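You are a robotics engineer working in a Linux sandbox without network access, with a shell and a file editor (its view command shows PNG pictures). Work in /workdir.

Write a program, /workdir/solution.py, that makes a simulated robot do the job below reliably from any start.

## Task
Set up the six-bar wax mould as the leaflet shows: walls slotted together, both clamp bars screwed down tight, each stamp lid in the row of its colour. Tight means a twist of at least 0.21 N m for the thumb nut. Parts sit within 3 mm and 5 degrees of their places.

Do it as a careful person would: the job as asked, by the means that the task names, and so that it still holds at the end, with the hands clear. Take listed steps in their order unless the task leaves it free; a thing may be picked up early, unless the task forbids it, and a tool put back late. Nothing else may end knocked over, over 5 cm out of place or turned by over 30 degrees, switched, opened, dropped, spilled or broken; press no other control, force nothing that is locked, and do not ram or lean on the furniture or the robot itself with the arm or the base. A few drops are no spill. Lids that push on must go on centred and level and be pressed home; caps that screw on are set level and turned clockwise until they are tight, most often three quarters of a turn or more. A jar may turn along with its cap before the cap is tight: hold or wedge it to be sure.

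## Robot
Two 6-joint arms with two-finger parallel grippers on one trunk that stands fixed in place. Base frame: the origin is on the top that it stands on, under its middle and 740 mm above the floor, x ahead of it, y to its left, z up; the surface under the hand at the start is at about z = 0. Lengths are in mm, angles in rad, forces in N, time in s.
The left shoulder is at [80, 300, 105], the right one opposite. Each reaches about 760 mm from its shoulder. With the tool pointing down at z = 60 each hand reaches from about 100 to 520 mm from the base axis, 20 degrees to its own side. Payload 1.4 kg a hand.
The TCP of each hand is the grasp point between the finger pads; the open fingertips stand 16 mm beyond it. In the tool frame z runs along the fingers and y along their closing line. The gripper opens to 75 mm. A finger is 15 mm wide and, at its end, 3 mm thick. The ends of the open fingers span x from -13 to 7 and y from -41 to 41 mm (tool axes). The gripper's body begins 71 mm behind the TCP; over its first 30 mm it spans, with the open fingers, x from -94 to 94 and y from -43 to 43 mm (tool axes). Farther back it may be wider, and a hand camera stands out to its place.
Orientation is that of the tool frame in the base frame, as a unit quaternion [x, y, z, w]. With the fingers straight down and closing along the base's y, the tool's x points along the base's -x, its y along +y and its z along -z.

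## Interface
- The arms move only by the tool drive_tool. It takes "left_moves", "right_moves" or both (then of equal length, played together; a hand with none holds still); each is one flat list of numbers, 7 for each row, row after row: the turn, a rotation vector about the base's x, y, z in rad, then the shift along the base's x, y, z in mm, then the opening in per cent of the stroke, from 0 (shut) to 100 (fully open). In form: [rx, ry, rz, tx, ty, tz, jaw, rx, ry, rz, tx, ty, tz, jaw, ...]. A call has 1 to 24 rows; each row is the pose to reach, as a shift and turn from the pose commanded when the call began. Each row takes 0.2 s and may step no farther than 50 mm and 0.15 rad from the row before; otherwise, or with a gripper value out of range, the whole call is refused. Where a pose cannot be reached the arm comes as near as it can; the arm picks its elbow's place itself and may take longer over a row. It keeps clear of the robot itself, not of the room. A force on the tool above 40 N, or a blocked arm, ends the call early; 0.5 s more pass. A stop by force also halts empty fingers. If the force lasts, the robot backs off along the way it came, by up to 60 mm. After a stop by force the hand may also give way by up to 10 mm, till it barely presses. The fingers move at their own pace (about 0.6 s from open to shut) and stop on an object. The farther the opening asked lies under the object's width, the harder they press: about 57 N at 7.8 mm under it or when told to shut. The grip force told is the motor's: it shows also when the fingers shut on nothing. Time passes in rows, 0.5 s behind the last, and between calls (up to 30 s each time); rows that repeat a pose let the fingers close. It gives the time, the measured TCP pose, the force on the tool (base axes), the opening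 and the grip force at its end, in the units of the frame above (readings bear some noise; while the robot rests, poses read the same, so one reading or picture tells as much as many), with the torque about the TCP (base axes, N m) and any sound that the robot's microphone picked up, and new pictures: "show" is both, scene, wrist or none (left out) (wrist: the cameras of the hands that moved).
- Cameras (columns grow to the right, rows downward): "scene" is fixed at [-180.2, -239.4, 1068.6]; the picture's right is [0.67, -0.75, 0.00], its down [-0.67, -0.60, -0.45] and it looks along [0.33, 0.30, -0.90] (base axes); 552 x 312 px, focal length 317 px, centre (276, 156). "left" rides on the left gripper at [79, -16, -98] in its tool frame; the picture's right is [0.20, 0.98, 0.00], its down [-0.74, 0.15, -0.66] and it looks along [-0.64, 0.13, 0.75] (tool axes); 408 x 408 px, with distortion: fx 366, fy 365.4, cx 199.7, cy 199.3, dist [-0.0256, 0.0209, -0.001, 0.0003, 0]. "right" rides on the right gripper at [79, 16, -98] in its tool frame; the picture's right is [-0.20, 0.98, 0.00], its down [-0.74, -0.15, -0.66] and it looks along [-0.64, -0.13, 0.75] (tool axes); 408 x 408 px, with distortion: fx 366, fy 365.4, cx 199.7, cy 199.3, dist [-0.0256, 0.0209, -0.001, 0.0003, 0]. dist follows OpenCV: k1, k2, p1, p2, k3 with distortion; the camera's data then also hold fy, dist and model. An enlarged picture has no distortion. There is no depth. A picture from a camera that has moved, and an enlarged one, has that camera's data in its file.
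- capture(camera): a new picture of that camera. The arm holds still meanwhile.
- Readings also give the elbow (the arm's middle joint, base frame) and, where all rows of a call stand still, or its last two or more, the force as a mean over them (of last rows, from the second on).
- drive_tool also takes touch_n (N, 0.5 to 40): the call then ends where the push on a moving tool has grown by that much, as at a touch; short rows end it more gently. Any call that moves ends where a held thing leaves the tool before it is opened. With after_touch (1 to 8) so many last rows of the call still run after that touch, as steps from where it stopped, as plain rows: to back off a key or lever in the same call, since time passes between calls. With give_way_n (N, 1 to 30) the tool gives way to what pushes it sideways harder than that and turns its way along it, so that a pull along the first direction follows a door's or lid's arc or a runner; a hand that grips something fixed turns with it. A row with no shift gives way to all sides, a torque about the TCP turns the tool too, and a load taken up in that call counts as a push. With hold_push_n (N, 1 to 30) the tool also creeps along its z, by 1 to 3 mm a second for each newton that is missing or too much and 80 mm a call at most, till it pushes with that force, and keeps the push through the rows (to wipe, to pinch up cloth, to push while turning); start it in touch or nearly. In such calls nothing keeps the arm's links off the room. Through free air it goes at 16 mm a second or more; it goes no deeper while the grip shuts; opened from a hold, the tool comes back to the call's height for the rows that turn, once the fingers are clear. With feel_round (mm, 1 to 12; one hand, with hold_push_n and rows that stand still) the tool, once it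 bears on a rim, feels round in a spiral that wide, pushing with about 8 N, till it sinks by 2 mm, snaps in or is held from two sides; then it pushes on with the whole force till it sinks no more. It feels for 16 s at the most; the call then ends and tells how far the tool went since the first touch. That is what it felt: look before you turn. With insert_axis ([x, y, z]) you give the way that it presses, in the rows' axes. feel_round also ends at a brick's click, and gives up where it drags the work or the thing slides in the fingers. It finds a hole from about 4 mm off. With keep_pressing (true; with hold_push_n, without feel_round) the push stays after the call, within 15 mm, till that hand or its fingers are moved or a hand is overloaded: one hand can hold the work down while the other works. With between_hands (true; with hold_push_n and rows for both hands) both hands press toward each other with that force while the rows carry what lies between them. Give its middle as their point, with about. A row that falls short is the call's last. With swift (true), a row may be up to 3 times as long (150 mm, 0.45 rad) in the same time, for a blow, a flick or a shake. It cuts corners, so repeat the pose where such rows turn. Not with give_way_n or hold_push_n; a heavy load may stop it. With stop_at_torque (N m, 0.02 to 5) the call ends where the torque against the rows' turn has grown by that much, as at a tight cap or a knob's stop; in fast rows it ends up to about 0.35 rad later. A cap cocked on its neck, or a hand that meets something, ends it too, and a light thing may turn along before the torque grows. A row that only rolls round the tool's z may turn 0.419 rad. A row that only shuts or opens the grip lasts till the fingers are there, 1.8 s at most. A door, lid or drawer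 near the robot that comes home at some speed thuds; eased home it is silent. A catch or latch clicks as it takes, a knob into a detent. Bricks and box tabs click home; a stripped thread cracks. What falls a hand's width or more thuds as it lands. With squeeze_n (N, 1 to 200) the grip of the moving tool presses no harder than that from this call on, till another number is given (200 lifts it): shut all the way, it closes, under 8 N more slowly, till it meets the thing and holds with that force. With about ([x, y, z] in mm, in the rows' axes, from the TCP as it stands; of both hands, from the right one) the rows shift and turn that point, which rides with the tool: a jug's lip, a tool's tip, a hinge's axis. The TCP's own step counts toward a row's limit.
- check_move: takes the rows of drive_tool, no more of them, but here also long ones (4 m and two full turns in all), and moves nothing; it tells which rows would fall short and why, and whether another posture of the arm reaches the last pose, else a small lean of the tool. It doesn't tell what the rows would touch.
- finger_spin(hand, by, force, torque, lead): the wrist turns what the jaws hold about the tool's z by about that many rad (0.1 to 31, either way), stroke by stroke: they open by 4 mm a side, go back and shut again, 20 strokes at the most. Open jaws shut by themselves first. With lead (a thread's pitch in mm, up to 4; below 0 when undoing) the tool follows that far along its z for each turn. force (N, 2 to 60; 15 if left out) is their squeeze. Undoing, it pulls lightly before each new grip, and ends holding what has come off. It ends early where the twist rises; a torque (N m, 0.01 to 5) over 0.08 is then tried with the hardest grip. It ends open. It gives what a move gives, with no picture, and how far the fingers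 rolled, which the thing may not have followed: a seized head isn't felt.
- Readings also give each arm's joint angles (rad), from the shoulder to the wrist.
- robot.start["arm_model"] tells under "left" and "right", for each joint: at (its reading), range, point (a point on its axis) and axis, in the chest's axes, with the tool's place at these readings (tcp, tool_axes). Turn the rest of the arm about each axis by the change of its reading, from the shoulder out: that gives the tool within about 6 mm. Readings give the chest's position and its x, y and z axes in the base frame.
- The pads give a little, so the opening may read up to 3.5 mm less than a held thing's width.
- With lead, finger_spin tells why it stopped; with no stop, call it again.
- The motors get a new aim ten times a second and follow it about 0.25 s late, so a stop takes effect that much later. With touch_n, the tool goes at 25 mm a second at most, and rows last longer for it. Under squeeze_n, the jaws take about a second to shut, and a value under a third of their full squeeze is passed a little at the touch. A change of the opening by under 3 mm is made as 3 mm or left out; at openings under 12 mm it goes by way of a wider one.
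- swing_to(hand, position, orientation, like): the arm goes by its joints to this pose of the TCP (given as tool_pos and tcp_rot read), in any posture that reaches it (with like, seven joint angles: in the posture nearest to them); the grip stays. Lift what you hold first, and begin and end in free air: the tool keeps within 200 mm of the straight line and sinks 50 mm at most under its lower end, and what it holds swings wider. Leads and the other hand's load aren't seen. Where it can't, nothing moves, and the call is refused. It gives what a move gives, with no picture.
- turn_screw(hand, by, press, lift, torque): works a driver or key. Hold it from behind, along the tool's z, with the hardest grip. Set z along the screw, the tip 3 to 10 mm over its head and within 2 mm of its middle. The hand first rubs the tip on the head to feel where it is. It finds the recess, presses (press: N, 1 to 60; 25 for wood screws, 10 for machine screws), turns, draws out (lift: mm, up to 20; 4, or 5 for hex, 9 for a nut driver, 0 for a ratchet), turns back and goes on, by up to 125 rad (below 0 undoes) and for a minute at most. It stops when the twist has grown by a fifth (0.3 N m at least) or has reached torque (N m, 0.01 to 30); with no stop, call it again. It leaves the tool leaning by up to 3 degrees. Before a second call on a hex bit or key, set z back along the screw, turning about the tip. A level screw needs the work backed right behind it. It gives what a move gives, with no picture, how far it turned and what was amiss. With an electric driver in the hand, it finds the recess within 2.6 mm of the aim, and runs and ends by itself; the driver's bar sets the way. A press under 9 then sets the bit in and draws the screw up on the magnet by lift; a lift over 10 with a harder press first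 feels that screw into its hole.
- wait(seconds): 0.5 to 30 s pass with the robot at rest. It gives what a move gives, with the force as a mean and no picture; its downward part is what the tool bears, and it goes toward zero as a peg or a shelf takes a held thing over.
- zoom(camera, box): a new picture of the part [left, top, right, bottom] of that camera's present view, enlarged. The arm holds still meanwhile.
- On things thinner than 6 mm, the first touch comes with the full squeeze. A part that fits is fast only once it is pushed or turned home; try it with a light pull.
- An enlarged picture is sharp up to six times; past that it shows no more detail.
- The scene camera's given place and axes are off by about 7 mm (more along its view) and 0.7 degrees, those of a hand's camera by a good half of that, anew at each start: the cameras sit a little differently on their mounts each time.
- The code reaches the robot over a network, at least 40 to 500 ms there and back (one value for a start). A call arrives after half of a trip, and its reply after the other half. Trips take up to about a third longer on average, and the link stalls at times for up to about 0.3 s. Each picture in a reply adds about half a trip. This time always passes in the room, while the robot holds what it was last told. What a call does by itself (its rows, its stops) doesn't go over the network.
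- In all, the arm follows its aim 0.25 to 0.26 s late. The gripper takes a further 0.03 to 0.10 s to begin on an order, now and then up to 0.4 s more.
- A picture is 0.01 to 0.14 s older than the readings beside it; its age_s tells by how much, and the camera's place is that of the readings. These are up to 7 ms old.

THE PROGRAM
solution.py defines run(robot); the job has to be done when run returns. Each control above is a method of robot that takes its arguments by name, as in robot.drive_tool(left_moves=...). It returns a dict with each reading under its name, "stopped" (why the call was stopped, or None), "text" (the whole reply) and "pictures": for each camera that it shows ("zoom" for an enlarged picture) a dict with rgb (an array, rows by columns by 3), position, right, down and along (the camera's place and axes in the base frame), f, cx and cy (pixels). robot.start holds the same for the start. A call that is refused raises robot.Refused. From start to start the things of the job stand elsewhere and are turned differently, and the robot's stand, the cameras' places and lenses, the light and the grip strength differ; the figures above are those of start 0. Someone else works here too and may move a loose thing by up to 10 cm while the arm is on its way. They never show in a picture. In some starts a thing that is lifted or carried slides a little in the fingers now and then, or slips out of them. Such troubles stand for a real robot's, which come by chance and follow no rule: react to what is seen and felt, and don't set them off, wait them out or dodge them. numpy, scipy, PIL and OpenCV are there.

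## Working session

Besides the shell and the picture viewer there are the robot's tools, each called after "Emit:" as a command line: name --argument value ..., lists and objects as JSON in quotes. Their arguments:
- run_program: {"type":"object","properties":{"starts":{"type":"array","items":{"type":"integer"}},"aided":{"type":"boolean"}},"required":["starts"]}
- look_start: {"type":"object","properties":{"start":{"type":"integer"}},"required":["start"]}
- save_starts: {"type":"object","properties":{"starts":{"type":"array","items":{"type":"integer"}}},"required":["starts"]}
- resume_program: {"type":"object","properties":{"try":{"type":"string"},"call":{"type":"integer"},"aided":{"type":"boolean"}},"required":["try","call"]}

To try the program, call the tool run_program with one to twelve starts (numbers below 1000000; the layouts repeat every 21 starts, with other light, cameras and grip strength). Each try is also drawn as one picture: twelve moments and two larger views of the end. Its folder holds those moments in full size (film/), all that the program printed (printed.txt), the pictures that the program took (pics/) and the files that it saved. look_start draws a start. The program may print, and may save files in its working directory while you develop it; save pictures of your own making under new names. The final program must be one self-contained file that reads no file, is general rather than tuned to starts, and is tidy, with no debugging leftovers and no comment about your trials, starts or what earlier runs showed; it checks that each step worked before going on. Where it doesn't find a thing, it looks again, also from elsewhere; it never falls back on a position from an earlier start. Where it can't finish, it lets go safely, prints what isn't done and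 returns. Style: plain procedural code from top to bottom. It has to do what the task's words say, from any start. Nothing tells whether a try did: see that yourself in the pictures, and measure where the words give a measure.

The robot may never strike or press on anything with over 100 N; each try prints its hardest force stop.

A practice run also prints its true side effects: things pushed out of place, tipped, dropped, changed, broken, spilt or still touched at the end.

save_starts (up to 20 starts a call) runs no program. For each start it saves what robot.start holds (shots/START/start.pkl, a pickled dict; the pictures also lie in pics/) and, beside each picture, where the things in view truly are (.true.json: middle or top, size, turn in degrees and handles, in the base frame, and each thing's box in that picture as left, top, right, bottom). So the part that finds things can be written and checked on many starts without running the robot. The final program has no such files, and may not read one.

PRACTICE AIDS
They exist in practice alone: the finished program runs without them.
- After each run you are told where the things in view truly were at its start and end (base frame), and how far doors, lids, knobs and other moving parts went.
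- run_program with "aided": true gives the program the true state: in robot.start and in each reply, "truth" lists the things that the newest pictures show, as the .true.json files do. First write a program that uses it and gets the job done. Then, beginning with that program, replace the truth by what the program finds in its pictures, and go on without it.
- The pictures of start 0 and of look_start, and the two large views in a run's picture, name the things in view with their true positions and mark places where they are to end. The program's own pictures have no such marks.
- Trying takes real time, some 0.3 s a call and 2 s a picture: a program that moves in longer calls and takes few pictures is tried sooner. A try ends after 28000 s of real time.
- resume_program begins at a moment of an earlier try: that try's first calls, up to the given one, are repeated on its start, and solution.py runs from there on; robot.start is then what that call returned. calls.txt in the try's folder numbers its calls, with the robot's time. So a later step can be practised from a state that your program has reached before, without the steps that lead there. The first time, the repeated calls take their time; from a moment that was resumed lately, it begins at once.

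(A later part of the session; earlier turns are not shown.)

```bash
cd /workdir; cat src/d_kin.py src/e_room.py src/f_move.py
```

```text
# ---------------------------------------------------------------- the arms' geometry

HANDS = ("left", "right")
SIDE = {"left": 1.0, "right": -1.0}
UPPER_ARM, FOREARM, CRANK, WRIST, OFFSET, HAND = 264.0, 252.24, 0.2402, 74.0, 44.0, 166.3
LOWEST = np.array([-2.5, -1.45, 0.10, -1.46, -1.45, -1.98])
HIGHEST = np.array([2.5, 2.0, 2.95, 1.46, 1.45, 1.98])
TUCKED = np.array([0.0, -0.1, 1.5, 1.3, 0.0, 0.0])
DOWN = np.diag([-1.0, 1.0, -1.0, 1.0])


def foot(hand):
    return np.array([60.0, 300.0 * SIDE[hand], 105.0])


def links(hand, q):
    """Shoulder, elbow and the two wrist points, and the tool's pose, at these joint angles."""
    out, across = np.array([np.cos(q[0]), np.sin(q[0]), 0]), np.array([-np.sin(q[0]), np.cos(q[0]), 0])
    slope, lean = np.pi / 2 + CRANK - q[1] - q[2], np.pi - q[1] - q[2] - q[3]
    shoulder = foot(hand) + 20 * out
    elbow = shoulder + UPPER_ARM * (np.sin(q[1]) * out + np.cos(q[1]) * UP)
    wrist = elbow + FOREARM * (np.cos(slope) * out + np.sin(slope) * UP)
    down, ahead = np.sin(lean) * out - np.cos(lean) * UP, np.cos(lean) * out + np.sin(lean) * UP
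    knuckle = wrist + WRIST * down
    z = np.cos(q[4]) * down + np.sin(q[4]) * across
    aside = np.cos(q[4]) * across - np.sin(q[4]) * down
    x = -np.cos(q[5]) * ahead - np.sin(q[5]) * aside
    T = np.eye(4)
    T[:3] = np.array([x, np.cos(q[5]) * aside - np.sin(q[5]) * ahead, z, knuckle + OFFSET * x + HAND * z]).T
    return np.array([shoulder, elbow, wrist, knuckle]), T


def tool_at(hand, q):
    return links(hand, q)[1]


def joints_for(hand, T):
    """The joint angles for a tool pose, and the length by which the arm could stretch farther."""
    x, z = T[:3, 0], T[:3, 2]
    knuckle = T[:3, 3] - OFFSET * x - HAND * z - foot(hand)
    swing = np.arctan2(knuckle[1], knuckle[0])
    out, across = np.array([np.cos(swing), np.sin(swing), 0]), np.array([-np.sin(swing), np.cos(swing), 0])
    lean, side = np.arctan2(z @ out, -z[2]), np.arcsin(np.clip(z @ across, -1, 1))
    far, high = knuckle @ out - WRIST * np.sin(lean) - 20, knuckle[2] + WRIST * np.cos(lean)
    span = np.hypot(far, high)
    rise = np.arctan2(high, far) + np.arccos(np.clip((UPPER_ARM ** 2 + span ** 2 - FOREARM ** 2) / (2 * UPPER_ARM * span), -1, 1))
    slope = np.arctan2(high - UPPER_ARM * np.sin(rise), far - UPPER_ARM * np.cos(rise))
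    down, ahead = np.sin(lean) * out - np.cos(lean) * UP, np.cos(lean) * out + np.sin(lean) * UP
    roll = np.arctan2(-x @ (np.cos(side) * across - np.sin(side) * down), -x @ ahead)
    q = np.array([swing, np.pi / 2 - rise, CRANK + rise - slope, np.pi / 2 - CRANK + slope - lean, side, roll])
    return q, UPPER_ARM + FOREARM - span


def joints_read(hand, angles):
    s = SIDE[hand]
    return np.array([-s * angles[0], angles[1], angles[3], angles[4], s * (angles[5] - np.pi / 2), s * angles[6]])


def attitude(heading, tilt=0.0, bank=0.0):
    """The tool pointing down, with its fingers leaning by tilt toward the heading and by bank across it."""
    return pose(turn=(0, 0, heading)) @ pose(turn=(bank, 0, 0)) @ pose(turn=(0, -tilt, 0)) @ DOWN


def jacobian(hand, q):
    T = tool_at(hand, q)
    return np.column_stack([gap(T, tool_at(hand, q + step)) / 1e-5 for step in np.eye(6) * 1e-5])


# ---------------------------------------------------------------- shapes, for keeping clear

FINGER_Z = np.array([-58.0, -30.0, -12.4, 16.0])
FINGER_FAR, FINGER_NEAR = np.array([-67.0, -44.0, -29.5, -7.0]), np.array([11.0, 8.0, 7.2, 6.3])
FINGER_BACK = np.array([28.0, 14.0, 7.3, 2.9])


def finger_outline():
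    """What the hand's camera shows of the fully open fingers."""
    line = np.array([(-50.4, 39.4, -38), (-7.3, 37.5, 14.6), (5.7, 37.5, 15.9), (6.35, 40.3, 15.9),
                     (7.15, 44.8, -12.35), (7.9, 51.4, -30)])
    return join([edge(a * flip, b * flip, -UP, -UP) for flip in ([1, 1, 1], [1, -1, 1]) for a, b in zip(line, line[1:])])


def finger_points(opening, heights, grown=0.0, apart=100.0):
    points = []
    for z in heights:
        far, near, back = (np.interp(z, FINGER_Z, side) for side in (FINGER_FAR, FINGER_NEAR, FINGER_BACK))
        for x in np.linspace(far - grown, near + grown, 2 + int((near - far) / apart)):
            points += [(x, opening / 2 - grown, z), (x, opening / 2 + back + grown, z)]
    return np.array(points)


@cache
def hand_screen(opening):
    """What the hand hides from its own camera."""
    pieces = [solid(finger_points(opening, heights, 1.2) * [1, side, 1])
              for side in (1, -1) for heights in ((17.2, -12.4), (-12, -30), (-29.6, -58))]
    return join(pieces + [block((-94, 14), (-60, 60), (-110, -57))])


@cache
def hand_points(opening):
    carriage = corners_of((-84, -45, 10), (opening / 2, opening / 2 + 26), (-57, -76))
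    finger = np.vstack([finger_points(opening, (16, 10, 4, -3, -12, -21, -30, -44), apart=7), carriage])
    body = corners_of((-94, -60, -25, 8), (-46, 0, 46), (-71, -100))
    camera = [(x, y, z) for x, z in ((92, -85), (105, -102), (82, -122), (45, -115)) for y in (-30, 0, 30)]
    return np.vstack([finger, finger * [1, -1, 1], body, camera])


def box(T, xs, ys, zs):
    low, high = np.array([xs, ys, zs], float).T
    return T @ pose((low + high) / 2), (high - low) / 2


def rod(start, end, radius):
    way = np.subtract(end, start)
    turn = Rotation.align_vectors([way], [UP])[0].as_rotvec()
    return box(pose(start, turn), (-radius, radius), (-radius, radius), (-radius / 2, np.linalg.norm(way) + radius / 2))


BOXES = {
    "plate": [((-109.5, 109.5), (-164.7, 164.7), (0, PLATE_TOP))] + [((x - 4, x + 4), (-4, 4), (0, STUD_TOP)) for x in STUDS],
    "rack": [((-186, 138), (188, 446), (0, 9))],
    "leaflet": [((0, 130), (-208, 208), (0, 306))],
    "room": [((400, 900), (-2000, 2000), (0, 2000)), ((-2000, 2000), (740, 1200), (0, 2000))],
    "long wall": [((-151, 151), (-4, 4), (0, 34))],
    "short wall": [((-89, 89), (-4, 4), (0, 22)), ((-67.4, 67.4), (-4, 4), (0, 28))],
    "bar": [((-147, 147), (-10, 10), (0, 12))],
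    "nut": [((-12, 12), (-12, 12), (0, 17))],
    "lid": [((-43.5, 43.5), (-30, 30), (0, 10)), ((-9, 9), (-9, 9), (0, 32))],
}
BENCH = box(np.eye(4), (-2000, 2000), (-2000, 2000), (-500, 0))
STAND = [box(np.eye(4), (-48, 42), (-45, 45), (0, 85)), rod((0, 0, 85), (-158, 0, 548), 28)]
PEDESTAL = [((-42, 42), (-side, side), (-105, top)) for side, top in ((44, 55), (65, -55), (85, -75), (102, -95))]


@cache
def part_points(kind):
    sides = [[np.linspace(a, b, 2 + int((b - a) / 25)) for a, b in size] for size in BOXES[kind]]
    return np.vstack([corners_of(*side) for side in sides])


def distances(points, boxes):
    """From each point to the nearest box; below zero inside."""
    frames, halves = np.array([T for T, _ in boxes]), np.array([half for _, half in boxes])
    beyond = np.abs((points - frames[:, None, :3, 3]) @ frames[:, :3, :3]) - halves[:, None]
    return (np.linalg.norm(np.maximum(beyond, 0), axis=2) + np.minimum(beyond.max(2), 0)).min(0)


def body_of(arm, q):
    """Where the arm's joints and its tool truly are at the joint readings q."""
    bends, tool = links(arm["hand"], q + arm["error"][:6])
    return carry(arm["base"], bends), arm["base"] @ tool @ arm["tip"]


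def other_arm(job, arm):
    return job["arms"][1 - HANDS.index(arm["hand"])]


def parked(arm):
    return TUCKED + [1.1 * SIDE[arm["hand"]], 0, 0, 0, 0, 0]


def arm_boxes(arm):
    bends, tool = body_of(arm, parked(arm))
    return [rod(a, b, 45) for a, b in zip(bends, bends[1:])] + [box(tool, (-94, 105), (-70, 70), (-170, 16))]


def boxes_of(things):
    return [box(thing["T"], *size) for thing in things for size in BOXES[thing["kind"]]]


def robot_boxes(job):
    return STAND + [box(arm["base"] @ pose(foot(arm["hand"])), *size) for arm in job["arms"] for size in PEDESTAL]


def obstacles(job, arm, leave_out=None):
    """All that this arm must keep clear of while the other one is parked."""
    things = [thing for thing in job["things"] if thing is not leave_out and thing is not arm["held"]]
    return [BENCH] + robot_boxes(job) + boxes_of(things + job["fixtures"]) + arm_boxes(other_arm(job, arm))


def room_at(arm, q, boxes, opening=75, load=None):
    """The least gap between the arm, with its load (points in the tool frame), and the boxes."""
    bends, tool = body_of(arm, q)
    points = hand_points(round(opening))
    points = carry(tool, points if load is None else np.vstack([points, load]))
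    spine = np.vstack([np.linspace(bends[1], bends[2], 7), np.linspace(bends[3], carry(tool, (-OFFSET, 0, -110)), 3)])
    upper = bends[1] - bends[0]
    along = np.clip((points - bends[0]) @ upper / UPPER_ARM ** 2, 0, 1)
    own = np.linalg.norm(points - bends[0] - np.outer(along, upper), axis=1).min() - 55
    gaps = distances(np.vstack([points, spine]), boxes)
    return min(gaps[:len(points)].min(), gaps[len(points):].min() - 45, own)


# ---------------------------------------------------------------- moving an arm

STIFFNESS = np.array([65, 65, 70, 8, 8, 8]) * 1000.0


def new_arm(robot, hand):
    q = joints_read(hand, robot.start[hand + "_joint angles"])
    mount = inverse(tool_at(hand, q)) @ given_pose(robot.start["pictures"][hand])
    arm = {"hand": hand, "q": q, "aim": q, "jaw": 75.0, "opening": 75.0, "held": None, "grip": None, "mount": mount,
           "failed": []}
    set_error(arm, np.zeros(18))
    return arm


def set_error(arm, error):
    """How the arm differs from its readings: at its six joints, at its foot and at its tool."""
    arm["error"] = error
    arm["base"] = pose(foot(arm["hand"])) @ pose(error[6:9], error[9:12]) @ pose(-foot(arm["hand"]))
    arm["tip"] = pose(error[12:15], error[15:18])


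def tool_of(arm, q=None):
    """Where the tool truly is at the joint readings q, or now."""
    return body_of(arm, arm["q"] if q is None else q)[1]


def solve(arm, T):
    """The joint readings that put the tool at T, and their margin to the arm's limits in about mm."""
    q, spare = joints_for(arm["hand"], inverse(arm["base"]) @ T @ inverse(arm["tip"]))
    q = q - arm["error"][:6]
    stretch = UPPER_ARM + FOREARM - 2 * np.sqrt(UPPER_ARM * FOREARM) * np.cos((q[2] - CRANK) / 2)
    return q, min(min(spare, stretch) - 8, 300 * np.minimum(q - LOWEST, HIGHEST - q).min())


def play_of(arm, q):
    """How far the command must lead each joint before friction lets it move."""
    reach = np.linalg.norm((links(arm["hand"], q)[0][3] - foot(arm["hand"]))[:2])
    return np.array([4.0, 0.036 * reach, 7.0, 4.5, 5.8, 6.0]) / 1000


def note(job, reply):
    for arm in job["arms"]:
        arm["q"] = joints_read(arm["hand"], reply[arm["hand"] + "_joint angles"])
        arm["opening"] = reply[arm["hand"] + "_opening"]
    return reply


def stride(arm, a, b):
    """The size of the step between two sets of joint angles, in mm; a turn counts at the rate that rows allow."""
    step = gap(tool_at(arm["hand"], a), tool_at(arm["hand"], b))
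    return max(np.linalg.norm(step[:3]), 330 * np.linalg.norm(step[3:]))


def rows_for(arm, aims):
    start = tool_at(arm["hand"], arm["aim"])
    steps = [gap(start, tool_at(arm["hand"], aim)) for aim in aims]
    return {arm["hand"] + "_moves": [float(number) for step in steps for number in (*step[3:], *step[:3], arm["jaw"] / 0.75)]}


def send(job, arm, aims):
    """Sends joint aims as rows. False if they were stopped or fell short."""
    aims = [q for a, b in zip([arm["aim"], *aims], aims) for q in np.linspace(a, b, 2 + int(stride(arm, a, b) / 46))[1:]]
    for first in range(0, len(aims), 24):
        rows = aims[first:first + 24]
        reply = note(job, job["robot"].drive_tool(**rows_for(arm, rows), show="none"))
        if reply["stopped"] or any("out of reach" in key for key in reply):
            note_("SHORT", reply["stopped"], [(k, v) for k, v in reply.items() if "out of reach" in k], rows[-1], arm["q"])
            arm["aim"] = arm["q"]
            return False
        arm["aim"] = rows[-1]
    return True


def verdict(job, arm, tool):
    """What the robot says of taking the tool straight to this pose, with the fingers as they are."""
    return job["robot"].check_move(**rows_for(arm, [solve(arm, tool)[0]]))["text"]


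def paced(arm, path, pace):
    """Rows along a path of joint angles, at most `pace` mm apart and slower toward its ends."""
    fine = np.vstack([np.linspace(a, b, 2 + int(np.abs(b - a).max() / 0.1))[:-1] for a, b in zip(path, path[1:])] + [path[-1]])
    along = np.cumsum([0] + [stride(arm, a, b) + 1e-6 for a, b in zip(fine, fine[1:])])
    share = np.linspace(0, 1, 2 + int(1.3 * along[-1] / pace))[1:]
    share -= 0.3 * np.sin(2 * np.pi * share) / (2 * np.pi)
    return np.column_stack([np.interp(share * along[-1], along, column) for column in fine.T])


def led(arm, path, lead):
    """Aims for these joint angles, each joint led by its play in the way that it turns."""
    last, aims = arm["q"], []
    for q in path:
        play = play_of(arm, q)
        lead = np.clip(lead + 6 * (q - last), -play, play)
        aims.append(q + lead)
        last = q
    return np.array(aims)


def follow(job, arm, path, pace):
    """Moves through free air along joint angles. False if it didn't get through."""
    aims = led(arm, paced(arm, [arm["q"]] + list(path), pace), arm["aim"] - arm["q"])
    through = send(job, arm, [*aims, aims[-1]])
    if through:
        arm["aim"] = arm["q"] + aims[-1] - path[-1]
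    return through


def bear(job, arm, steps, at=(0, 0, 0)):
    """Takes the held part through (pose, force) steps; the soft joints are bent so that its point `at` bears that force."""
    path, bends = [], []
    for T, force in steps:
        tool = T @ inverse(arm["grip"])
        path.append(solve(arm, tool)[0])
        wrench = np.concatenate([force, np.cross(carry(T, at) - tool[:3, 3], force)])
        bends.append(wrench @ jacobian(arm["hand"], path[-1]) / STIFFNESS)
    return send(job, arm, led(arm, path, arm["aim"] - arm["q"]) + bends)


def between(steps, counts):
    """Even rows from one (pose, force) step to the next."""
    return [(nudge(A, gap(A, B) * share), np.add(f, np.subtract(g, f) * share))
            for (A, f), (B, g), count in zip(steps, steps[1:], counts) for share in np.arange(1, count + 1) / count]


def relax(job, arm):
    send(job, arm, [arm["q"]] * 2)


def glide(job, arm, T, pace=15):
    """Moves the tool in a straight line."""
    start = tool_of(arm)
    step = gap(start, T)
    return follow(job, arm, [solve(arm, nudge(start, step * share))[0] for share in (0.25, 0.5, 0.75, 1)], pace)


def trim(job, arm, T, allowed):
    """One small step toward T, by those joints that gain more than their stick and slip loses."""
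    effect = jacobian(arm["hand"], arm["q"]) / np.asarray(allowed)[:, None]
    miss = gap(tool_of(arm), T) / allowed
    jolt = (effect ** 2).sum(0) * np.array([2.3, 3.8, 4.0, 3.0, 2.3, 2.7]) ** 2 / 1e6
    options = []
    for used in np.array(list(product((0.0, 1.0), repeat=6))[1:]):
        step = np.linalg.lstsq(effect * used, miss, rcond=None)[0] * used
        options.append((((effect @ step - miss) ** 2).sum() + jolt @ used, step))
    step = min(options, key=lambda option: option[0])[1]
    play = play_of(arm, arm["q"])
    lead = np.where(step != 0, np.sign(step) * play, np.clip(arm["aim"] - arm["q"], -play / 2, play / 2))
    before = arm["q"]
    send(job, arm, [before + step + lead] * 2)
    arm["aim"] = np.where(np.abs(arm["q"] - before) > 0.003, arm["q"] + lead, arm["aim"])


def settle(job, arm, T, allowed, tries=5):
    """Trims till the tool is at T within what is allowed (three shifts, three turns)."""
    for _ in range(tries):
        miss = gap(tool_of(arm), T)
        if (np.abs(miss) < allowed).all():
            return True
        if np.linalg.norm(miss[:3]) > 12 or np.linalg.norm(miss[3:]) > 3 * DEG:
            glide(job, arm, T)
        else:
            trim(job, arm, T, allowed)
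    return bool((np.abs(gap(tool_of(arm), T)) < allowed).all())


def within(side, height, tilt, yaw):
    return np.array([side, side, height, tilt * DEG, tilt * DEG, yaw * DEG])


def set_jaw(job, arm, opening):
    if arm["jaw"] != opening:
        arm["jaw"] = opening
        send(job, arm, [arm["aim"]] * 2)


def load_of(arm):
    return None if arm["held"] is None else carry(arm["grip"], part_points(arm["held"]["kind"]))


def detours(start, goal):
    """Ways by the joints: the straight one, those that draw the arm in, then those by other postures."""
    for draws in sorted(product((0, 0.3, 0.6, 1), repeat=2), key=sum):
        yield [q + draw * (TUCKED - q) * [0, 1, 1, 1, 0.5, 0] for q, draw in zip((start, goal), draws)] + [goal]
    random = np.random.default_rng(0)
    for _ in range(60):
        posture = random.uniform((0, -0.5, 1.2, 0.4, -0.6, -1.9), (0, 0.4, 2.2, 1.4, 0.6, 1.9))
        posture[2] -= posture[1]
        yield [q + random.uniform(0.3, 1) * (posture - q) * [0, 1, 1, 1, 1, 1] for q in (start, goal)] + [goal]


def free_paths(job, arm, start, goal):
    """The ways between two postures that touch nothing: those with ample room, then the best of the others."""
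    boxes, load, narrow = obstacles(job, arm), load_of(arm), []
    for path in detours(start, goal):
        rooms = np.array([room_at(arm, q, boxes, arm["opening"], load) for q in (start, *paced(arm, [start] + path, 35))])
        index = np.arange(len(rooms))
        wanted = np.minimum(np.minimum(rooms[0] - 3 + 4 * index, rooms[-1] - 3 + 4 * index[::-1]), 30)
        if (rooms >= wanted).all():
            yield path
        elif (rooms >= min(rooms[0] - 3, rooms[-1] - 3, 6)).all():
            narrow.append(((wanted - rooms).max(), path))
    yield from (path for _, path in sorted(narrow, key=lambda option: option[0]))


def swing(job, arm, goal):
    """Goes to the joint angles `goal` by a free way; where one proves barred, it turns back. False if there is none."""
    start, pace = arm["q"], 40 if arm["held"] is None else 28
    for path in islice(free_paths(job, arm, start, goal), 4):
        follow(job, arm, path, pace)
        if np.abs(arm["q"] - goal).max() < 0.1:
            return True
        stations = np.vstack([start, paced(arm, [start] + path, 35)])
        follow(job, arm, stations[np.argmin(np.abs(stations - arm["q"]).sum(1))::-1], pace)
    note_("NOPATH", arm["hand"], arm["q"], goal)
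    return False


def park(job, arm):
    if np.abs(arm["q"] - parked(arm)).max() > 0.1:
        swing(job, arm, parked(arm))


def travel(job, arm, goal):
    park(job, other_arm(job, arm))
    return swing(job, arm, goal)
```

```bash
cd /workdir; cat src/g_sight.py src/h_spot.py src/i_survey.py
```

```text
# ---------------------------------------------------------------- looking, and learning the arms' errors

ARM_DOUBT = np.array([0.5 * DEG] * 3 + [2.5 * DEG] * 3 + [10, 10, 6] + [0.6 * DEG] * 3 + [1, 1, 2] + [0.4 * DEG] * 3)
FINGERS = finger_outline()


def hang(view):
    """Puts the view's camera and hand where the arm's errors, as now known, say that they were."""
    view["tool"] = tool_of(view["arm"], view["q"])
    view["T"] = view["tool"] @ view["arm"]["mount"]
    view["blind"] = [(hand_screen(view["opening"]), view["tool"])]
    return view


def look(job, arm):
    note(job, job["robot"].wait(seconds=0.5))
    view = make_view(job["robot"].capture(camera=arm["hand"])["pictures"][arm["hand"]], None)
    view.update(arm=arm, q=arm["q"], opening=round(arm["opening"]))
    return hang(view)


def find_mount(job, arm):
    """Places the camera on the hand by where it shows the open fingers."""
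    picture = job["robot"].capture(camera=arm["hand"])["pictures"][arm["hand"]]
    found = fit([make_view(picture, arm["mount"])], FINGERS, np.eye(4), doubt(np.eye(4), arm["mount"], [4] * 3, [0.25] * 3))
    if found["met"] > 0.88:
        arm["mount"] = inverse(found["T"]) @ arm["mount"]
    return found["met"] > 0.88


def believe(job, errors, scatter):
    """Takes these as the plate's place (x, y, yaw) and the two arms' errors, and their covariance."""
    job["errors"], job["scatter"] = errors, (scatter + scatter.T) / 2
    job["plate"] = flat(*errors[:2], 0, errors[2])
    for arm, error in zip(job["arms"], errors[3:].reshape(2, -1)):
        set_error(arm, error)


def plate_seen(view, errors):
    """Where the plate would seem to be in this view, if the errors were these."""
    arm = dict(view["arm"])
    set_error(arm, errors[3:].reshape(2, -1)[HANDS.index(arm["hand"])])
    return view["tool"] @ inverse(tool_of(arm, view["q"])) @ flat(errors[0], errors[1], 0, errors[2])


def sight_mould(job, view, others=()):
    """Fits the mould in the view and takes one Kalman step. Returns where the mould seems to be, or None."""
    errors, plate = job["errors"], job["plate"]
    scatter = job["scatter"] + np.diag(np.concatenate([np.zeros(3), ARM_DOUBT, ARM_DOUBT]) / 100) ** 2
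    effect = np.column_stack([gap(plate, plate_seen(view, errors + step)) / 1e-5 for step in np.eye(len(errors)) * 1e-5])
    stray = doubt(plate, view["tool"], [1.0] * 3, [0.25] * 3)
    found = fit([view], job["mould"], plate, np.hstack([effect @ np.linalg.cholesky(scatter), stray]), others)
    if found["met"] < 0.7 or found["count"] < 100:
        return None
    gain = scatter @ effect.T @ np.linalg.inv(effect @ scatter @ effect.T + stray @ stray.T + 4 * found["cov"])
    believe(job, errors + gain @ gap(plate, found["T"]), scatter - gain @ effect @ scatter)
    seen = inverse(view["T"]) @ found["T"]
    return hang(view)["T"] @ seen


def viewpoints(job, arm, target, distances, across):
    """Free joint angles from which the camera shows the target: steep views, or slanting ones along the heading `across`."""
    slopes, bearings, options = (90, 75, 60, 45), np.arange(0, 360, 30) * DEG, []
    if across is not None:
        slopes, bearings = (42, 50, 58), across + np.array([0, -15, 15, -30, 30, 150, 165, 180, 195, 210]) * DEG
    for distance, slope, bearing, roll in product(distances, slopes, bearings, range(-120, 121, 30)):
        if slope < 90 or roll == 0:
            camera = pose(target) @ attitude(bearing, (90 - slope) * DEG) @ pose(turn=(0, 0, (90 + roll) * DEG))
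            camera = camera @ pose((0, 0, -distance), (-0.15, 0, 0))
            q, spare = solve(arm, camera @ inverse(arm["mount"]))
            if spare > 0 and q[0] * SIDE[arm["hand"]] > -1.6:
                cost = abs(slope - slopes[0]) / 25 + abs(distance - distances[0]) / 50 + 0.3 * np.abs(q - arm["q"]).sum()
                options.append((cost, q))
    boxes = obstacles(job, arm)
    for _, q in sorted(options, key=lambda option: option[0]):
        if room_at(arm, q, boxes) > 35:
            yield q


def view_of(job, arm, target, distances=(380, 330, 280, 470), across=None):
    """Goes to where the camera shows the target, and looks. None if there is no such place."""
    for q in islice(viewpoints(job, arm, target, distances, across), 3):
        if travel(job, arm, q):
            set_jaw(job, arm, 75)
            return look(job, arm)
    return None


# ---------------------------------------------------------------- finding things by colour and outline

TABLE_HUE = np.array([-0.08, -0.29])
HUES = [("table", *TABLE_HUE), ("grey", 0.12, -0.09), ("blue", -0.3, 0.39), ("blue", -0.08, 0.2), ("green", -0.43, -0.54),
        ("green", -0.29, -0.43), ("wood", 0.42, -0.58), ("red", 0.87, -0.49), ("red", 0.62, -0.35), ("orange", 0.78, -0.8),
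        ("orange", 0.8, -1.2), ("brass", 0.36, -1.0), ("brass", 0.12, -0.65)]
NAMES = np.array([name for name, _, _ in HUES] + ["dark", "light"])
LOOKS = {"plate": [("dark", "light")], "leaflet": [("light",)], "long wall": [("light",)], "short wall": [("red", "orange")],
         "bar": [("dark",)], "nut": [("brass", "wood", "light", "orange")], "lid": [("blue",), ("green",), ("orange", "red")]}
STOCK = {"long wall": 3, "short wall": 4, "bar": 2, "nut": 2, "lid": 6}
SKIRT = block((-200, 200), (-60, 60), (-5, 6.5))


def colours_of(view):
    """The index in NAMES of each pixel's colour, with the table's green as the measure of the light."""
    if "colours" not in view:
        level = np.log(cv2.GaussianBlur(view["rgb"].astype(np.float32), (0, 0), 1.0) + 3)
        hue = level[..., ::2] - level[..., 1:2]
        table = (np.linalg.norm(hue - TABLE_HUE, axis=2) < 0.12) & (level[..., 1] > 3.4)
        bright = np.log(90)
        if table.mean() > 0.03:
            hue, bright = hue + TABLE_HUE - np.median(hue[table], axis=0), np.median(level[table][:, 1])
        index = np.argmin([(hue[..., 0] - red) ** 2 + (hue[..., 1] - blue) ** 2 for _, red, blue in HUES], axis=0)
        view["colours"] = np.where(NAMES[index] == "grey", len(HUES) + (level[..., 1] > bright + 0.3), index).astype(np.uint8)
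    return view["colours"]


def frame_points(half_x, half_y, z):
    """Points round an oblong, with nearly as many at its ends as along its sides."""
    sides = corners_of(np.linspace(-half_x, half_x, 14), (-half_y, half_y), (z,))
    return np.vstack([sides, corners_of((-half_x, half_x), np.linspace(-half_y, half_y, 8)[1:-1], (z,))])


def pattern(half_x, half_y, z, margin):
    """Points just inside a part's top face, and points just outside it."""
    return frame_points(half_x - margin, max(half_y - margin, 1), z), frame_points(half_x + margin, half_y + margin, z)


LEANING = pose(turn=(0, 30 * DEG, 0))
CARD = LEANING @ pose((0, 0, 151.5), (0, -np.pi / 2, 0))
PATTERNS = {"plate": pattern(109.5, 164.7, 16, 9), "long wall": pattern(151, 4, 34, 5), "short wall": pattern(89, 4, 25, 5),
            "bar": pattern(147, 10, 12, 5), "lid": pattern(43.5, 30, 10, 4),
            "nut": [np.pad(circle(radius, count=20), ((0, 0), (0, 1)), constant_values=15) for radius in (10, 20)],
            "leaflet": [carry(CARD, np.vstack(side)) for side in zip(*(pattern(151.5, 206, 0, margin) for margin in (2, 5, 10)))]}


def paint(field, view, corners):
    """Blanks the picture of a convex body."""
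    if (carry(inverse(view["T"]), corners)[:, 2] > 10).all():
        pixels = np.clip(project(view, corners), -3000, 3000).astype(np.int32)
        cv2.fillConvexPoly(field, cv2.convexHull(pixels), 0)


def field_of(view, colours, known=()):
    """1 where the view shows these colours, -1 where others, 0 where the hand or a known thing is."""
    field = np.where(np.isin(NAMES, colours)[colours_of(view)], 1, -1).astype(np.float32)
    if "open" not in view:
        grid = np.stack(np.meshgrid(*(np.arange(1.5, size, 4) for size in view["size"])), -1)
        rays = np.concatenate([(grid - view["centre"]) / view["f"], np.ones_like(grid[..., :1])], -1)
        shut = hidden(view["T"][:3, 3], carry(view["T"], 400 * rays.reshape(-1, 3)), view["blind"]).reshape(grid.shape[:2])
        shut = cv2.resize(shut.astype(np.uint8), tuple(view["size"]), interpolation=cv2.INTER_NEAREST)
        view["open"] = 1 - cv2.dilate(shut, np.ones((5, 5)))
    for thing in known:
        for size in BOXES[thing["kind"]]:
            paint(field, view, carry(thing["T"], corners_of(*(np.add(side, (-2, 2)) for side in size))))
    return field * view["open"]


def match(view, field, points, places):
    """For each place (x, y, z, yaw): the mean of the field inside the pattern less that outside, halved."""
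    score = 0
    cos, sin = np.cos(places[:, 3:]), np.sin(places[:, 3:])
    for sign, (x, y, z) in zip((0.5, -0.5), (part.T for part in points)):
        world = np.stack([cos * x - sin * y, sin * x + cos * y, z + 0 * cos], -1) + places[:, None, :3]
        pixels = np.clip(project(view, world), -10, 5000).astype(np.float32)
        score = score + sign * cv2.remap(field, pixels, None, cv2.INTER_LINEAR).mean(1)
    return score


def turned(points, angles):
    x, y = points.T
    return np.column_stack([x * np.cos(angles) - y * np.sin(angles), x * np.sin(angles) + y * np.cos(angles)])


def climb(score_of, places, stride):
    """Improves the best of these places by ever smaller random steps. Returns one place and its score."""
    random = np.random.default_rng(1)
    for shrink in (1, 0.7, 0.5, 0.3, 0.2, 0.1):
        best = places[np.argsort(-score_of(places))[:40]]
        steps = random.standard_normal((600, 4)) * random.uniform(0, shrink, (600, 4)) * stride
        starts = np.repeat(best, 15, axis=0)
        steps[:, :2] = turned(steps[:, :2], starts[:, 3])
        places = np.vstack([best, starts + steps])
    score = score_of(places)
    return places[np.argmax(score)], score.max()


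def candidates(view, kind, colours, known, points=None, level=0.0, least=0.3):
    """Places where the colours of the view suit this kind of part, best first."""
    random, points = np.random.default_rng(0), points or PATTERNS[kind]
    field, size = field_of(view, colours, known), np.abs(points[0]).max(0)
    for _ in range(6):
        seeds = np.argwhere(cv2.erode(field, np.ones((3, 3))) > 0)[:, ::-1]
        if len(seeds) < 30:
            return
        spots = on_level(view, seeds[random.integers(len(seeds), size=5000)], size[2] + level)
        yaws = random.uniform(-1, 1, 5000) * (np.pi / 2 if kind in STOCK else 0.3)
        inside = turned(random.uniform(-1, 1, (5000, 2)) * size[:2], yaws)
        places = np.column_stack([spots[:, :2] + inside, np.full(5000, level), yaws])
        place, score = climb(lambda tried: match(view, field, points, tried), places,
                             [size[0] / 2, size[1] / 3 + 3, 0, 8 / size[0]])
        if score < least:
            return
        T = flat(*place)
        yield T, score
        paint(field, view, carry(T, np.vstack([points[1], points[1] * [1, 1, 0]])))


def fit_part(views, kind, guess, shift=4.0, turn=3.0, others=()):
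    """Fits a part that stands on the table or in the rack."""
    skirt = [(SKIRT, guess)] if "wall" in kind else []
    found = fit(views, MODELS[kind], guess, doubt(guess, guess, [shift, shift, min(shift, 2.5)], [0.35, 0.35, turn]), skirt + list(others))
    found["loose"] = np.sqrt(np.linalg.eigvalsh(found["cov"][:2, :2]).max())
    return found


# ---------------------------------------------------------------- taking stock of the bench

SURE = {"long wall": (0.8, 0.3), "short wall": (0.8, 0.45), "bar": (0.85, 0.5), "nut": (0.72, 0.72), "lid": (0.8, 0.5)}
RACK_FLOOR = 4.0


def furnish(job, leaflets):
    fixtures = [(kind, job["plate"]) for kind in ("plate", "rack", "room")] + [("leaflet", T @ LEANING) for T in leaflets]
    job["fixtures"] = [{"kind": kind, "T": T} for kind, T in fixtures]


def fence(job):
    """Stands in for the leaflet till that is found."""
    return [flat(job["plate"][0, 3] + 130, y) for y in (-400, 0, 400)]


def suppose(job, plate):
    """Starts afresh from this place of the plate."""
    errors = np.concatenate([plate[:2, 3], [yaw_of(plate)], np.zeros(2 * len(ARM_DOUBT))])
    believe(job, errors, np.diag(np.concatenate([[20, 20, 2 * DEG], ARM_DOUBT, ARM_DOUBT]) ** 2))
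    furnish(job, fence(job))


def learn_arm(job, arm):
    """Looks at the plate from three sides. Returns the views that showed it."""
    views = (view_of(job, arm, carry(job["plate"], (x, y, 0))) for x, y in ((0, 0), (-30, 50), (20, -80)))
    return [view for view in views if view is not None and sight_mould(job, view) is not None]


def find_plate(job):
    """Looks over the bench till a view shows the plate. Returns close views of it."""
    for x, y in ((350, 130), (350, -100), (350, 330), (250, 0), (450, 100), (350, -330)):
        arm = job["arms"][0 if y >= 0 else 1]
        suppose(job, flat(300, 0))
        view = view_of(job, arm, (x, y, 0), (520, 450, 380))
        for guess, _ in [] if view is None else list(candidates(view, "plate", LOOKS["plate"][0], []))[:2]:
            suppose(job, guess)
            views = [] if sight_mould(job, hang(view)) is None else learn_arm(job, arm)
            if len(views) >= 2:
                return views + learn_arm(job, other_arm(job, arm))
    return []


def shown(job, view, cells, margin):
    """Which cells of the bench the view shows well, with this much around them."""
    screens = [(block(*np.outer(half, (-1, 1))), T) for T, half in robot_boxes(job)]
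    ray = view["T"][:3, 3] - cells
    seen = (np.linalg.norm(ray, axis=1) < 620) & (ray[:, 2] > 0.6 * np.linalg.norm(ray, axis=1))
    for step in oblong(margin, margin):
        seen &= in_sight(view, cells + [*step, 0], screens)
    return seen


def tour(job, views=(), near=None, margin=25):
    """Yields new views till these and `views` have shown all of the bench within reach; `near` comes first."""
    cells = carry(job["plate"], corners_of(np.arange(-470, 340, 40), np.arange(-680, 681, 40), (10,)))
    free = distances(cells, robot_boxes(job) + boxes_of(job["fixtures"][:1])) > margin
    cells = cells[free & (np.min([np.linalg.norm(cells - foot(hand), axis=1) for hand in HANDS], axis=0) < 740)]
    for view in views:
        cells = cells[~shown(job, view, cells, margin)]
    target = np.array([300.0, -1.0, 0.0]) if near is None else near
    while len(cells):
        apart = np.linalg.norm(cells[:, None] - cells, axis=2)
        worth = (apart < 130).sum(1) - np.linalg.norm(cells - (target if near is None else near), axis=1) / 12
        worth += 100 * ((cells[:, 1] >= 0) == (target[1] >= 0)) * (near is None)
        index = np.argmax(worth)
        target = cells[index]
        view = view_of(job, job["arms"][0 if target[1] >= 0 else 1], target)
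        done = apart[index] < 60
        if view is not None:
            sight_mould(job, view)
            done |= shown(job, view, cells, margin)
            yield view
        cells = cells[~done]


def lacking(job):
    """The kinds and colours of which not all parts have a known place."""
    have = [(thing["kind"], thing["colours"]) for thing in job["things"]]
    return [(kind, colours) for kind, count in STOCK.items() for colours in LOOKS[kind]
            if have.count((kind, colours)) < count // len(LOOKS[kind])]


def suits(view, thing, T, known=()):
    """How well the view's colours suit the thing at T."""
    field = field_of(view, thing["colours"], known)
    return match(view, field, PATTERNS[thing["kind"]], np.array([[*T[:3, 3], yaw_of(T)]]))[0]


def in_rack(job, T):
    x, y, _ = carry(inverse(job["plate"]), T[:3, 3])
    return abs(x + 24) < 40 and 195 < y < 445 and abs(wrap(yaw_of(T) - yaw_of(job["plate"]), np.pi)) < 3 * DEG


def sightings(job, view):
    """The lacking parts that the view shows for sure, each with a measure of how well."""
    known = job["things"] + [fixture for fixture in job["fixtures"] if fixture["kind"] in ("plate", "leaflet")]
    for kind, colours in lacking(job):
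        least_met, least_suit = SURE[kind]
        for guess, _ in candidates(view, kind, colours, known, level=RACK_FLOOR / 2 * ("wall" in kind), least=0.85 * least_suit):
            found = fit_part([view], kind, guess)
            level = RACK_FLOOR * ("wall" in kind and in_rack(job, found["T"]))
            thing = {"kind": kind, "colours": colours, "T": levelled(found["T"], level), "level": level, "set": False}
            suit = suits(view, thing, found["T"], known)
            if suit > least_suit and found["met"] > least_met - min(suit - least_suit, 0.18):
                yield found["met"] + suit - found["loose"] / 4, thing


def take_stock(job, views):
    seen = [sighting for view in views for sighting in sightings(job, hang(view))]
    for _, thing in sorted(seen, key=lambda sighting: -sighting[0]):
        core = carry(thing["T"], part_points(thing["kind"]) * [0.8, 0.2, 0.5])
        if (thing["kind"], thing["colours"]) in lacking(job):
            if distances(core, boxes_of(job["things"] + job["fixtures"][:1])).min() > 6:
                job["things"].append(thing)


def search(job, near=None):
    """Looks over the bench till no part is lacking, first at the spot `near`."""
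    arms = [] if near is None else sorted(job["arms"], key=lambda arm: np.linalg.norm(tool_of(arm)[:3, 3] - near))
    views = chain((view_of(job, arm, near, (300, 350, 250, 420)) for arm in arms), tour(job, near=near, margin=40))
    for view in filter(None, views if lacking(job) else ()):
        take_stock(job, [view])
        if not lacking(job):
            break


def find_leaflet(job, views):
    fields = [field_of(hang(view), LOOKS["leaflet"][0], job["fixtures"][:1]) for view in views]
    places = np.random.default_rng(0).uniform([110, -300, 0, -0.2], [300, 300, 0, 0.2], (1500, 4)) + [*job["plate"][:3, 3], 0]
    place, score = climb(lambda tried: sum(match(view, field, PATTERNS["leaflet"], tried) for view, field in zip(views, fields)),
                         places, [15, 40, 0, 0.05])
    if score > 0.4:
        furnish(job, [flat(*place)])


def read_labels(job, views):
    """The colours of the lids that the labels ask for, row by row."""
    votes = np.zeros((len(ROWS), len(LOOKS["lid"])))
    for view, (row, y), (column, colours) in product(views, enumerate(ROWS), enumerate(LOOKS["lid"])):
        points = carry(job["plate"], frame_points(5, 30, PLATE_TOP) + [LABEL_X, y, 0])
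        pixels = np.rint(project(view, points[in_sight(view, points, [])])).astype(int)
        votes[row, column] += np.isin(NAMES[colours_of(view)[pixels[:, 1], pixels[:, 0]]], colours).sum()
    return [LOOKS["lid"][column] for column in linear_sum_assignment(-votes)[1]]


def survey(job):
    """Finds the plate, the leaflet and the parts. False without the plate."""
    for arm in job["arms"]:
        if not find_mount(job, arm):
            park(job, arm)
            find_mount(job, arm)
    views = find_plate(job)
    if not views:
        return False
    views += list(tour(job, views))
    furnish(job, fence(job))
    find_leaflet(job, views)
    take_stock(job, views)
    job["rows"] = read_labels(job, views)
    note_views(job, views)
    search(job)
    return True
```

```bash
cd /workdir; cat src/j_plan.py src/k_pick.py
```

```text
# ---------------------------------------------------------------- choosing how to move a part

WIDTHS = {"long wall": 8.0, "short wall": 8.0, "bar": 20.0, "nut": 27.0, "lid": 17.5}
TIP_HEIGHTS = {"long wall": 12.0, "short wall": 12.0, "bar": 4.5, "nut": 5.5, "lid": 13.5}
GRIP_SPOTS = {"long wall": (0, 12, 25, 65, 80, 100), "short wall": (0, 22, 31.5, 40, 76), "bar": (0, 7, 14, 45, 80)}
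PAD = np.array([-1.5, 0.0, 9.0])
GAPE, RELAY_COST = 12.0, 4.0


@cache
def grasps(kind):
    """Poses of the tool in the part's frame, each with a cost for leaning and for lying off the middle."""
    spots = sorted({sign * spot for spot in GRIP_SPOTS.get(kind, (0,)) for sign in (1, -1)})
    options = []
    for spot, heading, tilt in product(spots, range(0, 180, 15 if kind == "lid" else 180), range(-40, 46, 5)):
        tool = attitude(heading * DEG, tilt * DEG) @ pose(-PAD)
        lowest = carry(tool, finger_points(0, FINGER_Z) * [1, 0, 1])[:, 2].min()
        options.append((pose((spot, 0, TIP_HEIGHTS[kind] - lowest)) @ tool, (tilt / 25) ** 2 + (spot / 50) ** 2))
    return options


def twins(kind, T):
    """The poses that look the same as T."""
    return [T @ flat(0, 0, 0, turn) for turn in np.arange(0, 360, 15 if kind == "nut" else 180) * DEG]


def tipped(T, bank):
    """Where a wall that stands at T gets to when pads that lean across it by `bank` degrees close on it."""
    height = 4 + 18 * abs(np.sin(bank * DEG))
    return T @ pose((0, 0, height), (bank * DEG, 0, 0)) @ pose((0, 0, -TIP_HEIGHTS["short wall"]))


def crowding(job, tool, opening):
    """By how much the hand is nearer to the robot's body than is surely allowed."""
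    return max(40 - distances(carry(tool, hand_points(round(opening))), robot_boxes(job)).min(), 0)


def effort(job, arm, tool, boxes, opening, least):
    """A cost for working with the tool at this pose; infinite where it can't be done."""
    q, spare = solve(arm, tool)
    spare = min(spare - least, solve(arm, raised(tool, 32))[1]) if spare > least else 0
    room = room_at(arm, q, boxes, opening) if spare > 0 else 0
    if room < 1.5:
        return np.inf
    failures = sum(np.linalg.norm(gap(tool, other) * [1, 1, 1, 80, 80, 80]) < 22 for other in arm["failed"])
    return 20 / (spare + 10) + 6 / (min(room, 6) + 1) - 6 / 7 + crowding(job, tool, opening) / 8 + 5 * failures


def efforts(job, thing, poses, gape, least, wanted=True):
    """The effort for each arm, each grasp and each of the thing's poses."""
    kind = thing["kind"]
    table = np.full((len(HANDS), len(grasps(kind)), len(poses)), np.inf)
    for arm, rows, asked in zip(job["arms"], table, np.broadcast_to(wanted, table.shape[:2])):
        boxes = obstacles(job, arm, thing)
        for index in np.flatnonzero(asked):
            rows[index] = [effort(job, arm, T @ grasps(kind)[index][0], boxes, WIDTHS[kind] + gape, least) for T in poses]
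    return {"poses": poses, "table": table, "least": table.min(2)}


def strike_refused(job, kind, takes):
    """Asks the robot about the best grasps that come near its body, till it has allowed a few for each arm."""
    for arm, table in zip(job["arms"], takes["table"]):
        costs, allowed = table + [[cost] for _, cost in grasps(kind)], 0
        for index, twin in np.argwhere(np.isfinite(costs))[np.argsort(costs[np.isfinite(costs)])]:
            tool = takes["poses"][twin] @ grasps(kind)[index][0]
            near = crowding(job, tool, WIDTHS[kind] + GAPE) > 0
            if near and allowed < 16:
                park(job, other_arm(job, arm))
                set_jaw(job, arm, WIDTHS[kind] + GAPE)
            if near and (allowed >= 16 or "no clear posture" in verdict(job, arm, raised(tool, -1))):
                table[index, twin] = np.inf
            else:
                allowed += 1


def taking(job, thing):
    """The efforts of taking the thing; a far wall on the bench is taken with the hand leaning across it."""
    poses = twins(thing["kind"], thing["T"])
    takes = efforts(job, thing, poses, 10, 3)
    if "wall" in thing["kind"] and thing["level"] == 0 and takes["least"].min() > 1.3:
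        for bank in (15, 25, 33, 40, 46):
            leaning = efforts(job, thing, [tipped(T, side * bank) for T in poses for side in (1, -1)], 10 + bank / 4, 3)
            takes["poses"] = takes["poses"] + leaning["poses"]
            takes["table"] = np.dstack([takes["table"], leaning["table"] + bank / 15])
    strike_refused(job, thing["kind"], takes)
    return dict(takes, least=takes["table"].min(2))


def putting(job, thing, goal):
    """The efforts of putting the thing into the mould; a nut needs room to be turned clockwise."""
    kind = thing["kind"]
    poses = twins(kind, job["plate"] @ goal)
    puts = efforts(job, thing, [raised(T, 5 * (kind == "bar")) for T in poses], 10 if kind == "nut" else 4, 12)
    if kind == "nut":
        runs = np.cumprod([np.isfinite(np.roll(puts["table"], step, axis=2)) for step in range(1, 9)], axis=0).sum(0)
        puts["table"] += np.where(runs >= 3, 12 / np.maximum(runs, 1) - 1.5, np.inf)
    return dict(puts, poses=poses, least=puts["table"].min(2))


def best_move(job, thing, takes, puts):
    """The cheapest way to take the thing and put it down with one grasp."""
    totals = takes["least"] + puts["least"] + [cost for _, cost in grasps(thing["kind"])]
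    hand, index = np.unravel_index(np.argmin(totals), totals.shape)
    start, end = (side["poses"][np.argmin(side["table"][hand, index])] for side in (takes, puts))
    twin = min(twins(thing["kind"], thing["T"]), key=lambda T: np.linalg.norm(gap(T, start)[3:]))
    return {"cost": totals.min(), "thing": thing, "arm": job["arms"][hand], "start": twin, "end": end, "relay": False,
            "grasp": inverse(twin) @ start @ grasps(thing["kind"])[index][0]}


def free_spots(job, thing, hands):
    """Poses on the bench with room round the thing, the handiest for these hands first."""
    kind = thing["kind"]
    others = [other for other in job["things"] + job["fixtures"] if other is not thing]
    boxes, points = robot_boxes(job) + boxes_of(others), part_points(kind) * [1, 1, 0]
    cells = corners_of(np.arange(0, 500, 20), np.arange(-600, 601, 20), (0,))
    strain = sum((np.linalg.norm(cells - foot(hand) * [1, 1, 0], axis=1) - 310) ** 2 for hand in hands)
    found = []
    for cell, yaw in product(cells[np.argsort(strain)], range(0, 180, 180 if kind == "nut" else 30)):
        T = flat(*cell, yaw * DEG)
        fresh = all(np.linalg.norm(cell - other[:3, 3]) > 50 or abs(wrap(yaw_of(other) - yaw * DEG, np.pi)) > 0.1 for other in found)
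        if fresh and distances(carry(T, points), boxes).min() > 22:
            found.append(T)
            yield T


def best_relay(job, thing, takes, puts):
    """The move to a free spot from which the thing is best put in, with the cost of both moves."""
    options = []
    hands = [HANDS[np.argmin(side["least"].min(1))] for side in (takes, puts)]
    for spot in islice(free_spots(job, thing, hands), 14):
        there = efforts(job, thing, twins(thing["kind"], spot), 10, 8, np.isfinite(takes["least"]) | np.isfinite(puts["least"]))
        move = best_move(job, thing, takes, there)
        options.append(dict(move, cost=move["cost"] + best_move(job, thing, there, puts)["cost"] + RELAY_COST, relay=True))
    return options


def next_move(job, things, goal):
    """The best move that brings one of these things into its place, or nearer to it. None if there is none."""
    puts, takes = putting(job, things[0], goal), [taking(job, thing) for thing in things]
    moves = [best_move(job, thing, take, puts) for thing, take in zip(things, takes)]
    if min(move["cost"] for move in moves) > RELAY_COST + 2:
        easiest = np.argmin([take["least"].min() for take in takes])
        moves += best_relay(job, things[easiest], takes[easiest], puts)
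    best = min(moves, key=lambda move: move["cost"])
    return best if np.isfinite(best["cost"]) else None


# ---------------------------------------------------------------- taking and letting go

def neighbours(job, thing, T):
    """The models of what may hide a part of this thing at T."""
    loose = [other for other in job["things"] if other is not thing and not other["set"]]
    near = [(MODELS[other["kind"]], other["T"]) for other in loose if np.linalg.norm(other["T"][:3, 3] - T[:3, 3]) < 300]
    return near + [(job["mould"], job["plate"])]


def sight_thing(job, view, thing, shift, turn):
    """Fits a thing near its known place. False if it isn't there."""
    kind, turn = thing["kind"], turn * (thing["kind"] != "nut")
    others = neighbours(job, thing, thing["T"])
    if thing["level"] is None:
        found = fit([view], MODELS[kind], thing["T"], doubt(thing["T"], thing["T"], [shift] * 3, [1, 1, turn]), others)
    else:
        found = fit_part([view], kind, levelled(thing["T"], thing["level"]), shift, turn, others)
    if found["met"] < 0.55 or found["count"] < 14:
        return False
    thing["T"] = found["T"]
    return True


def sight_held(job, view):
    """Fits the held part between the pads. False if it isn't seen there."""
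    arm = view["arm"]
    kind = arm["held"]["kind"]
    guess = view["tool"] @ centred(arm["grip"], kind)
    for slip in (1, 4):
        doubts = doubt(guess, view["tool"] @ pose(PAD), [slip, 0.4, slip], [0.3, 0.7 * slip, 0.3])
        doubts = np.hstack([doubts, doubt(guess, guess, [0] * 3, [0, 0, 1.5 * slip * (kind == "lid")])])
        found = fit([view], MODELS[kind], guess, doubts, [(job["mould"], job["plate"])])
        if found["met"] > 0.8:
            arm["grip"] = inverse(view["tool"]) @ found["T"]
            return True
    return False


def held_at(arm):
    return tool_of(arm) @ arm["grip"]


def above(arm, tool, most):
    """The highest pose over this one that the arm reaches, up to `most`."""
    heights = [height for height in np.arange(most, 30, -10) if solve(arm, raised(tool, height))[1] > 3]
    return raised(tool, max(heights, default=30))


def stand_off(job, arm, tool):
    """A free pose well clear of this one from which the camera shows what lies between the fingers here."""
    boxes, best = obstacles(job, arm), (-np.inf, above(arm, tool, 90))
    for height, back in product((90, 70, 50, 30), (0, 30, 60)):
        T = raised(tool, height) @ pose((0, 0, -back))
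        q, spare = solve(arm, T)
        sight = carry(inverse(T @ arm["mount"]) @ tool, PAD)
        if spare > 3 and np.abs(sight[:2]).max() < 0.43 * sight[2]:
            halfway = solve(arm, nudge(T, gap(T, raised(tool, 28)) / 2))[0]
            room = min(room_at(arm, q, boxes, arm["jaw"]), room_at(arm, halfway, boxes, arm["jaw"]) + 10)
            best = max(best, (min(room, 30) + min(T[2, 3] - tool[2, 3], 90) / 4 - back / 10, T), key=lambda option: option[0])
    return best[1]


def holds(arm, kind):
    return abs(arm["opening"] - WIDTHS[kind] + 0.5) < 2.5


def centred(grip, kind):
    """The pose of a part in the tool's frame once the pads have closed on it."""
    if kind in GRIP_SPOTS:
        turn = Rotation.align_vectors([(0, np.sign(grip[1, 1]), 0)], [grip[:3, 1]])[0].as_rotvec()
        grip = pose(PAD, turn) @ pose(-PAD) @ grip
    else:
        grip = pose(PAD, (np.arcsin(grip[1, 2]) * np.sign(grip[2, 2]), 0, 0)) @ pose(-PAD) @ grip
    return pose((0, -grip[1, 3], 0)) @ grip


def close_in(job, arm, thing, grasp):
    """Lowers the open fingers round the thing, by sight. False if it isn't there or isn't reached."""
    glide(job, arm, raised(thing["T"] @ grasp, 28))
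    if not sight_thing(job, look(job, arm), thing, 1.5, 0.8):
        return False
    settle(job, arm, raised(thing["T"] @ grasp, 26), within(1.5, 3, 1, 1.5))
    glide(job, arm, thing["T"] @ grasp, 8)
    if not sight_thing(job, look(job, arm), thing, 1.2, 0.6):
        return False
    settle(job, arm, thing["T"] @ grasp, within(1.2, 1.2, 0.8, 1))
    return np.linalg.norm(gap(tool_of(arm), thing["T"] @ grasp)[:3]) < 4


def pick(job, arm, thing, grasp):
    """Goes to the thing, grips it and lifts it. False if it isn't held, None if it isn't there."""
    kind = thing["kind"]
    opening = WIDTHS[kind] + GAPE + 15 * abs(grasp[2, 1])
    set_jaw(job, arm, opening)
    if not travel(job, arm, solve(arm, stand_off(job, arm, thing["T"] @ grasp))[0]):
        return False
    if not sight_thing(job, look(job, arm), thing, 5, 3):
        return None
    if "fall short" in verdict(job, arm, thing["T"] @ grasp):
        note_("BARRED")
        return False
    if close_in(job, arm, thing, grasp):
        set_jaw(job, arm, 0)
        note_("gripped", arm["opening"])
        if holds(arm, kind):
            arm["held"], arm["grip"] = thing, centred(inverse(tool_of(arm)) @ thing["T"], kind)
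            glide(job, arm, above(arm, tool_of(arm), 90))
            if holds(arm, kind):
                return True
    back_off(job, arm, opening)
    return False


def back_off(job, arm, opening):
    """Opens the fingers a little and rises clear."""
    if arm["held"] is not None and holds(arm, arm["held"]["kind"]):
        arm["held"]["T"] = held_at(arm)
    arm["held"], arm["aim"] = None, arm["q"]
    set_jaw(job, arm, opening)
    glide(job, arm, above(arm, tool_of(arm), 70), 12)


def bring(job, arm, T):
    """Carries the held part to over the pose T. False if there is no way, or if the part was lost on it."""
    there = travel(job, arm, solve(arm, above(arm, T @ inverse(arm["grip"]), 70))[0])
    return there and holds(arm, arm["held"]["kind"])


def set_down(job, arm, spot):
    """Stands the held part on the bench and lets go. False if it was lost on the way."""
    thing, there = arm["held"], bring(job, arm, spot)
    if there:
        sight_held(job, look(job, arm))
        glide(job, arm, raised(spot, 8) @ inverse(arm["grip"]), 12)
        settle(job, arm, raised(spot, 8) @ inverse(arm["grip"]), within(3, 2, 0.8, 3))
        bear(job, arm, between([(held_at(arm), 0 * UP), (spot, 0 * UP), (raised(spot, -3), -2 * UP)], (6, 5)))
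        relax(job, arm)
        there, thing["level"] = holds(arm, thing["kind"]), 0.0
    back_off(job, arm, WIDTHS[thing["kind"]] + GAPE)
    return there


def put_aside(job, arm):
    """Takes the held part away from the mould and stands it on the bench."""
    thing, boxes = arm["held"], obstacles(job, arm)
    glide(job, arm, above(arm, tool_of(arm), 70))
    spots = [twin for spot in islice(free_spots(job, thing, [arm["hand"]]), 20) for twin in twins(thing["kind"], spot)]
    costs = [effort(job, arm, spot @ inverse(arm["grip"]), boxes, WIDTHS[thing["kind"]] + GAPE, 3) for spot in spots]
    return set_down(job, arm, spots[np.argmin(costs)])
```

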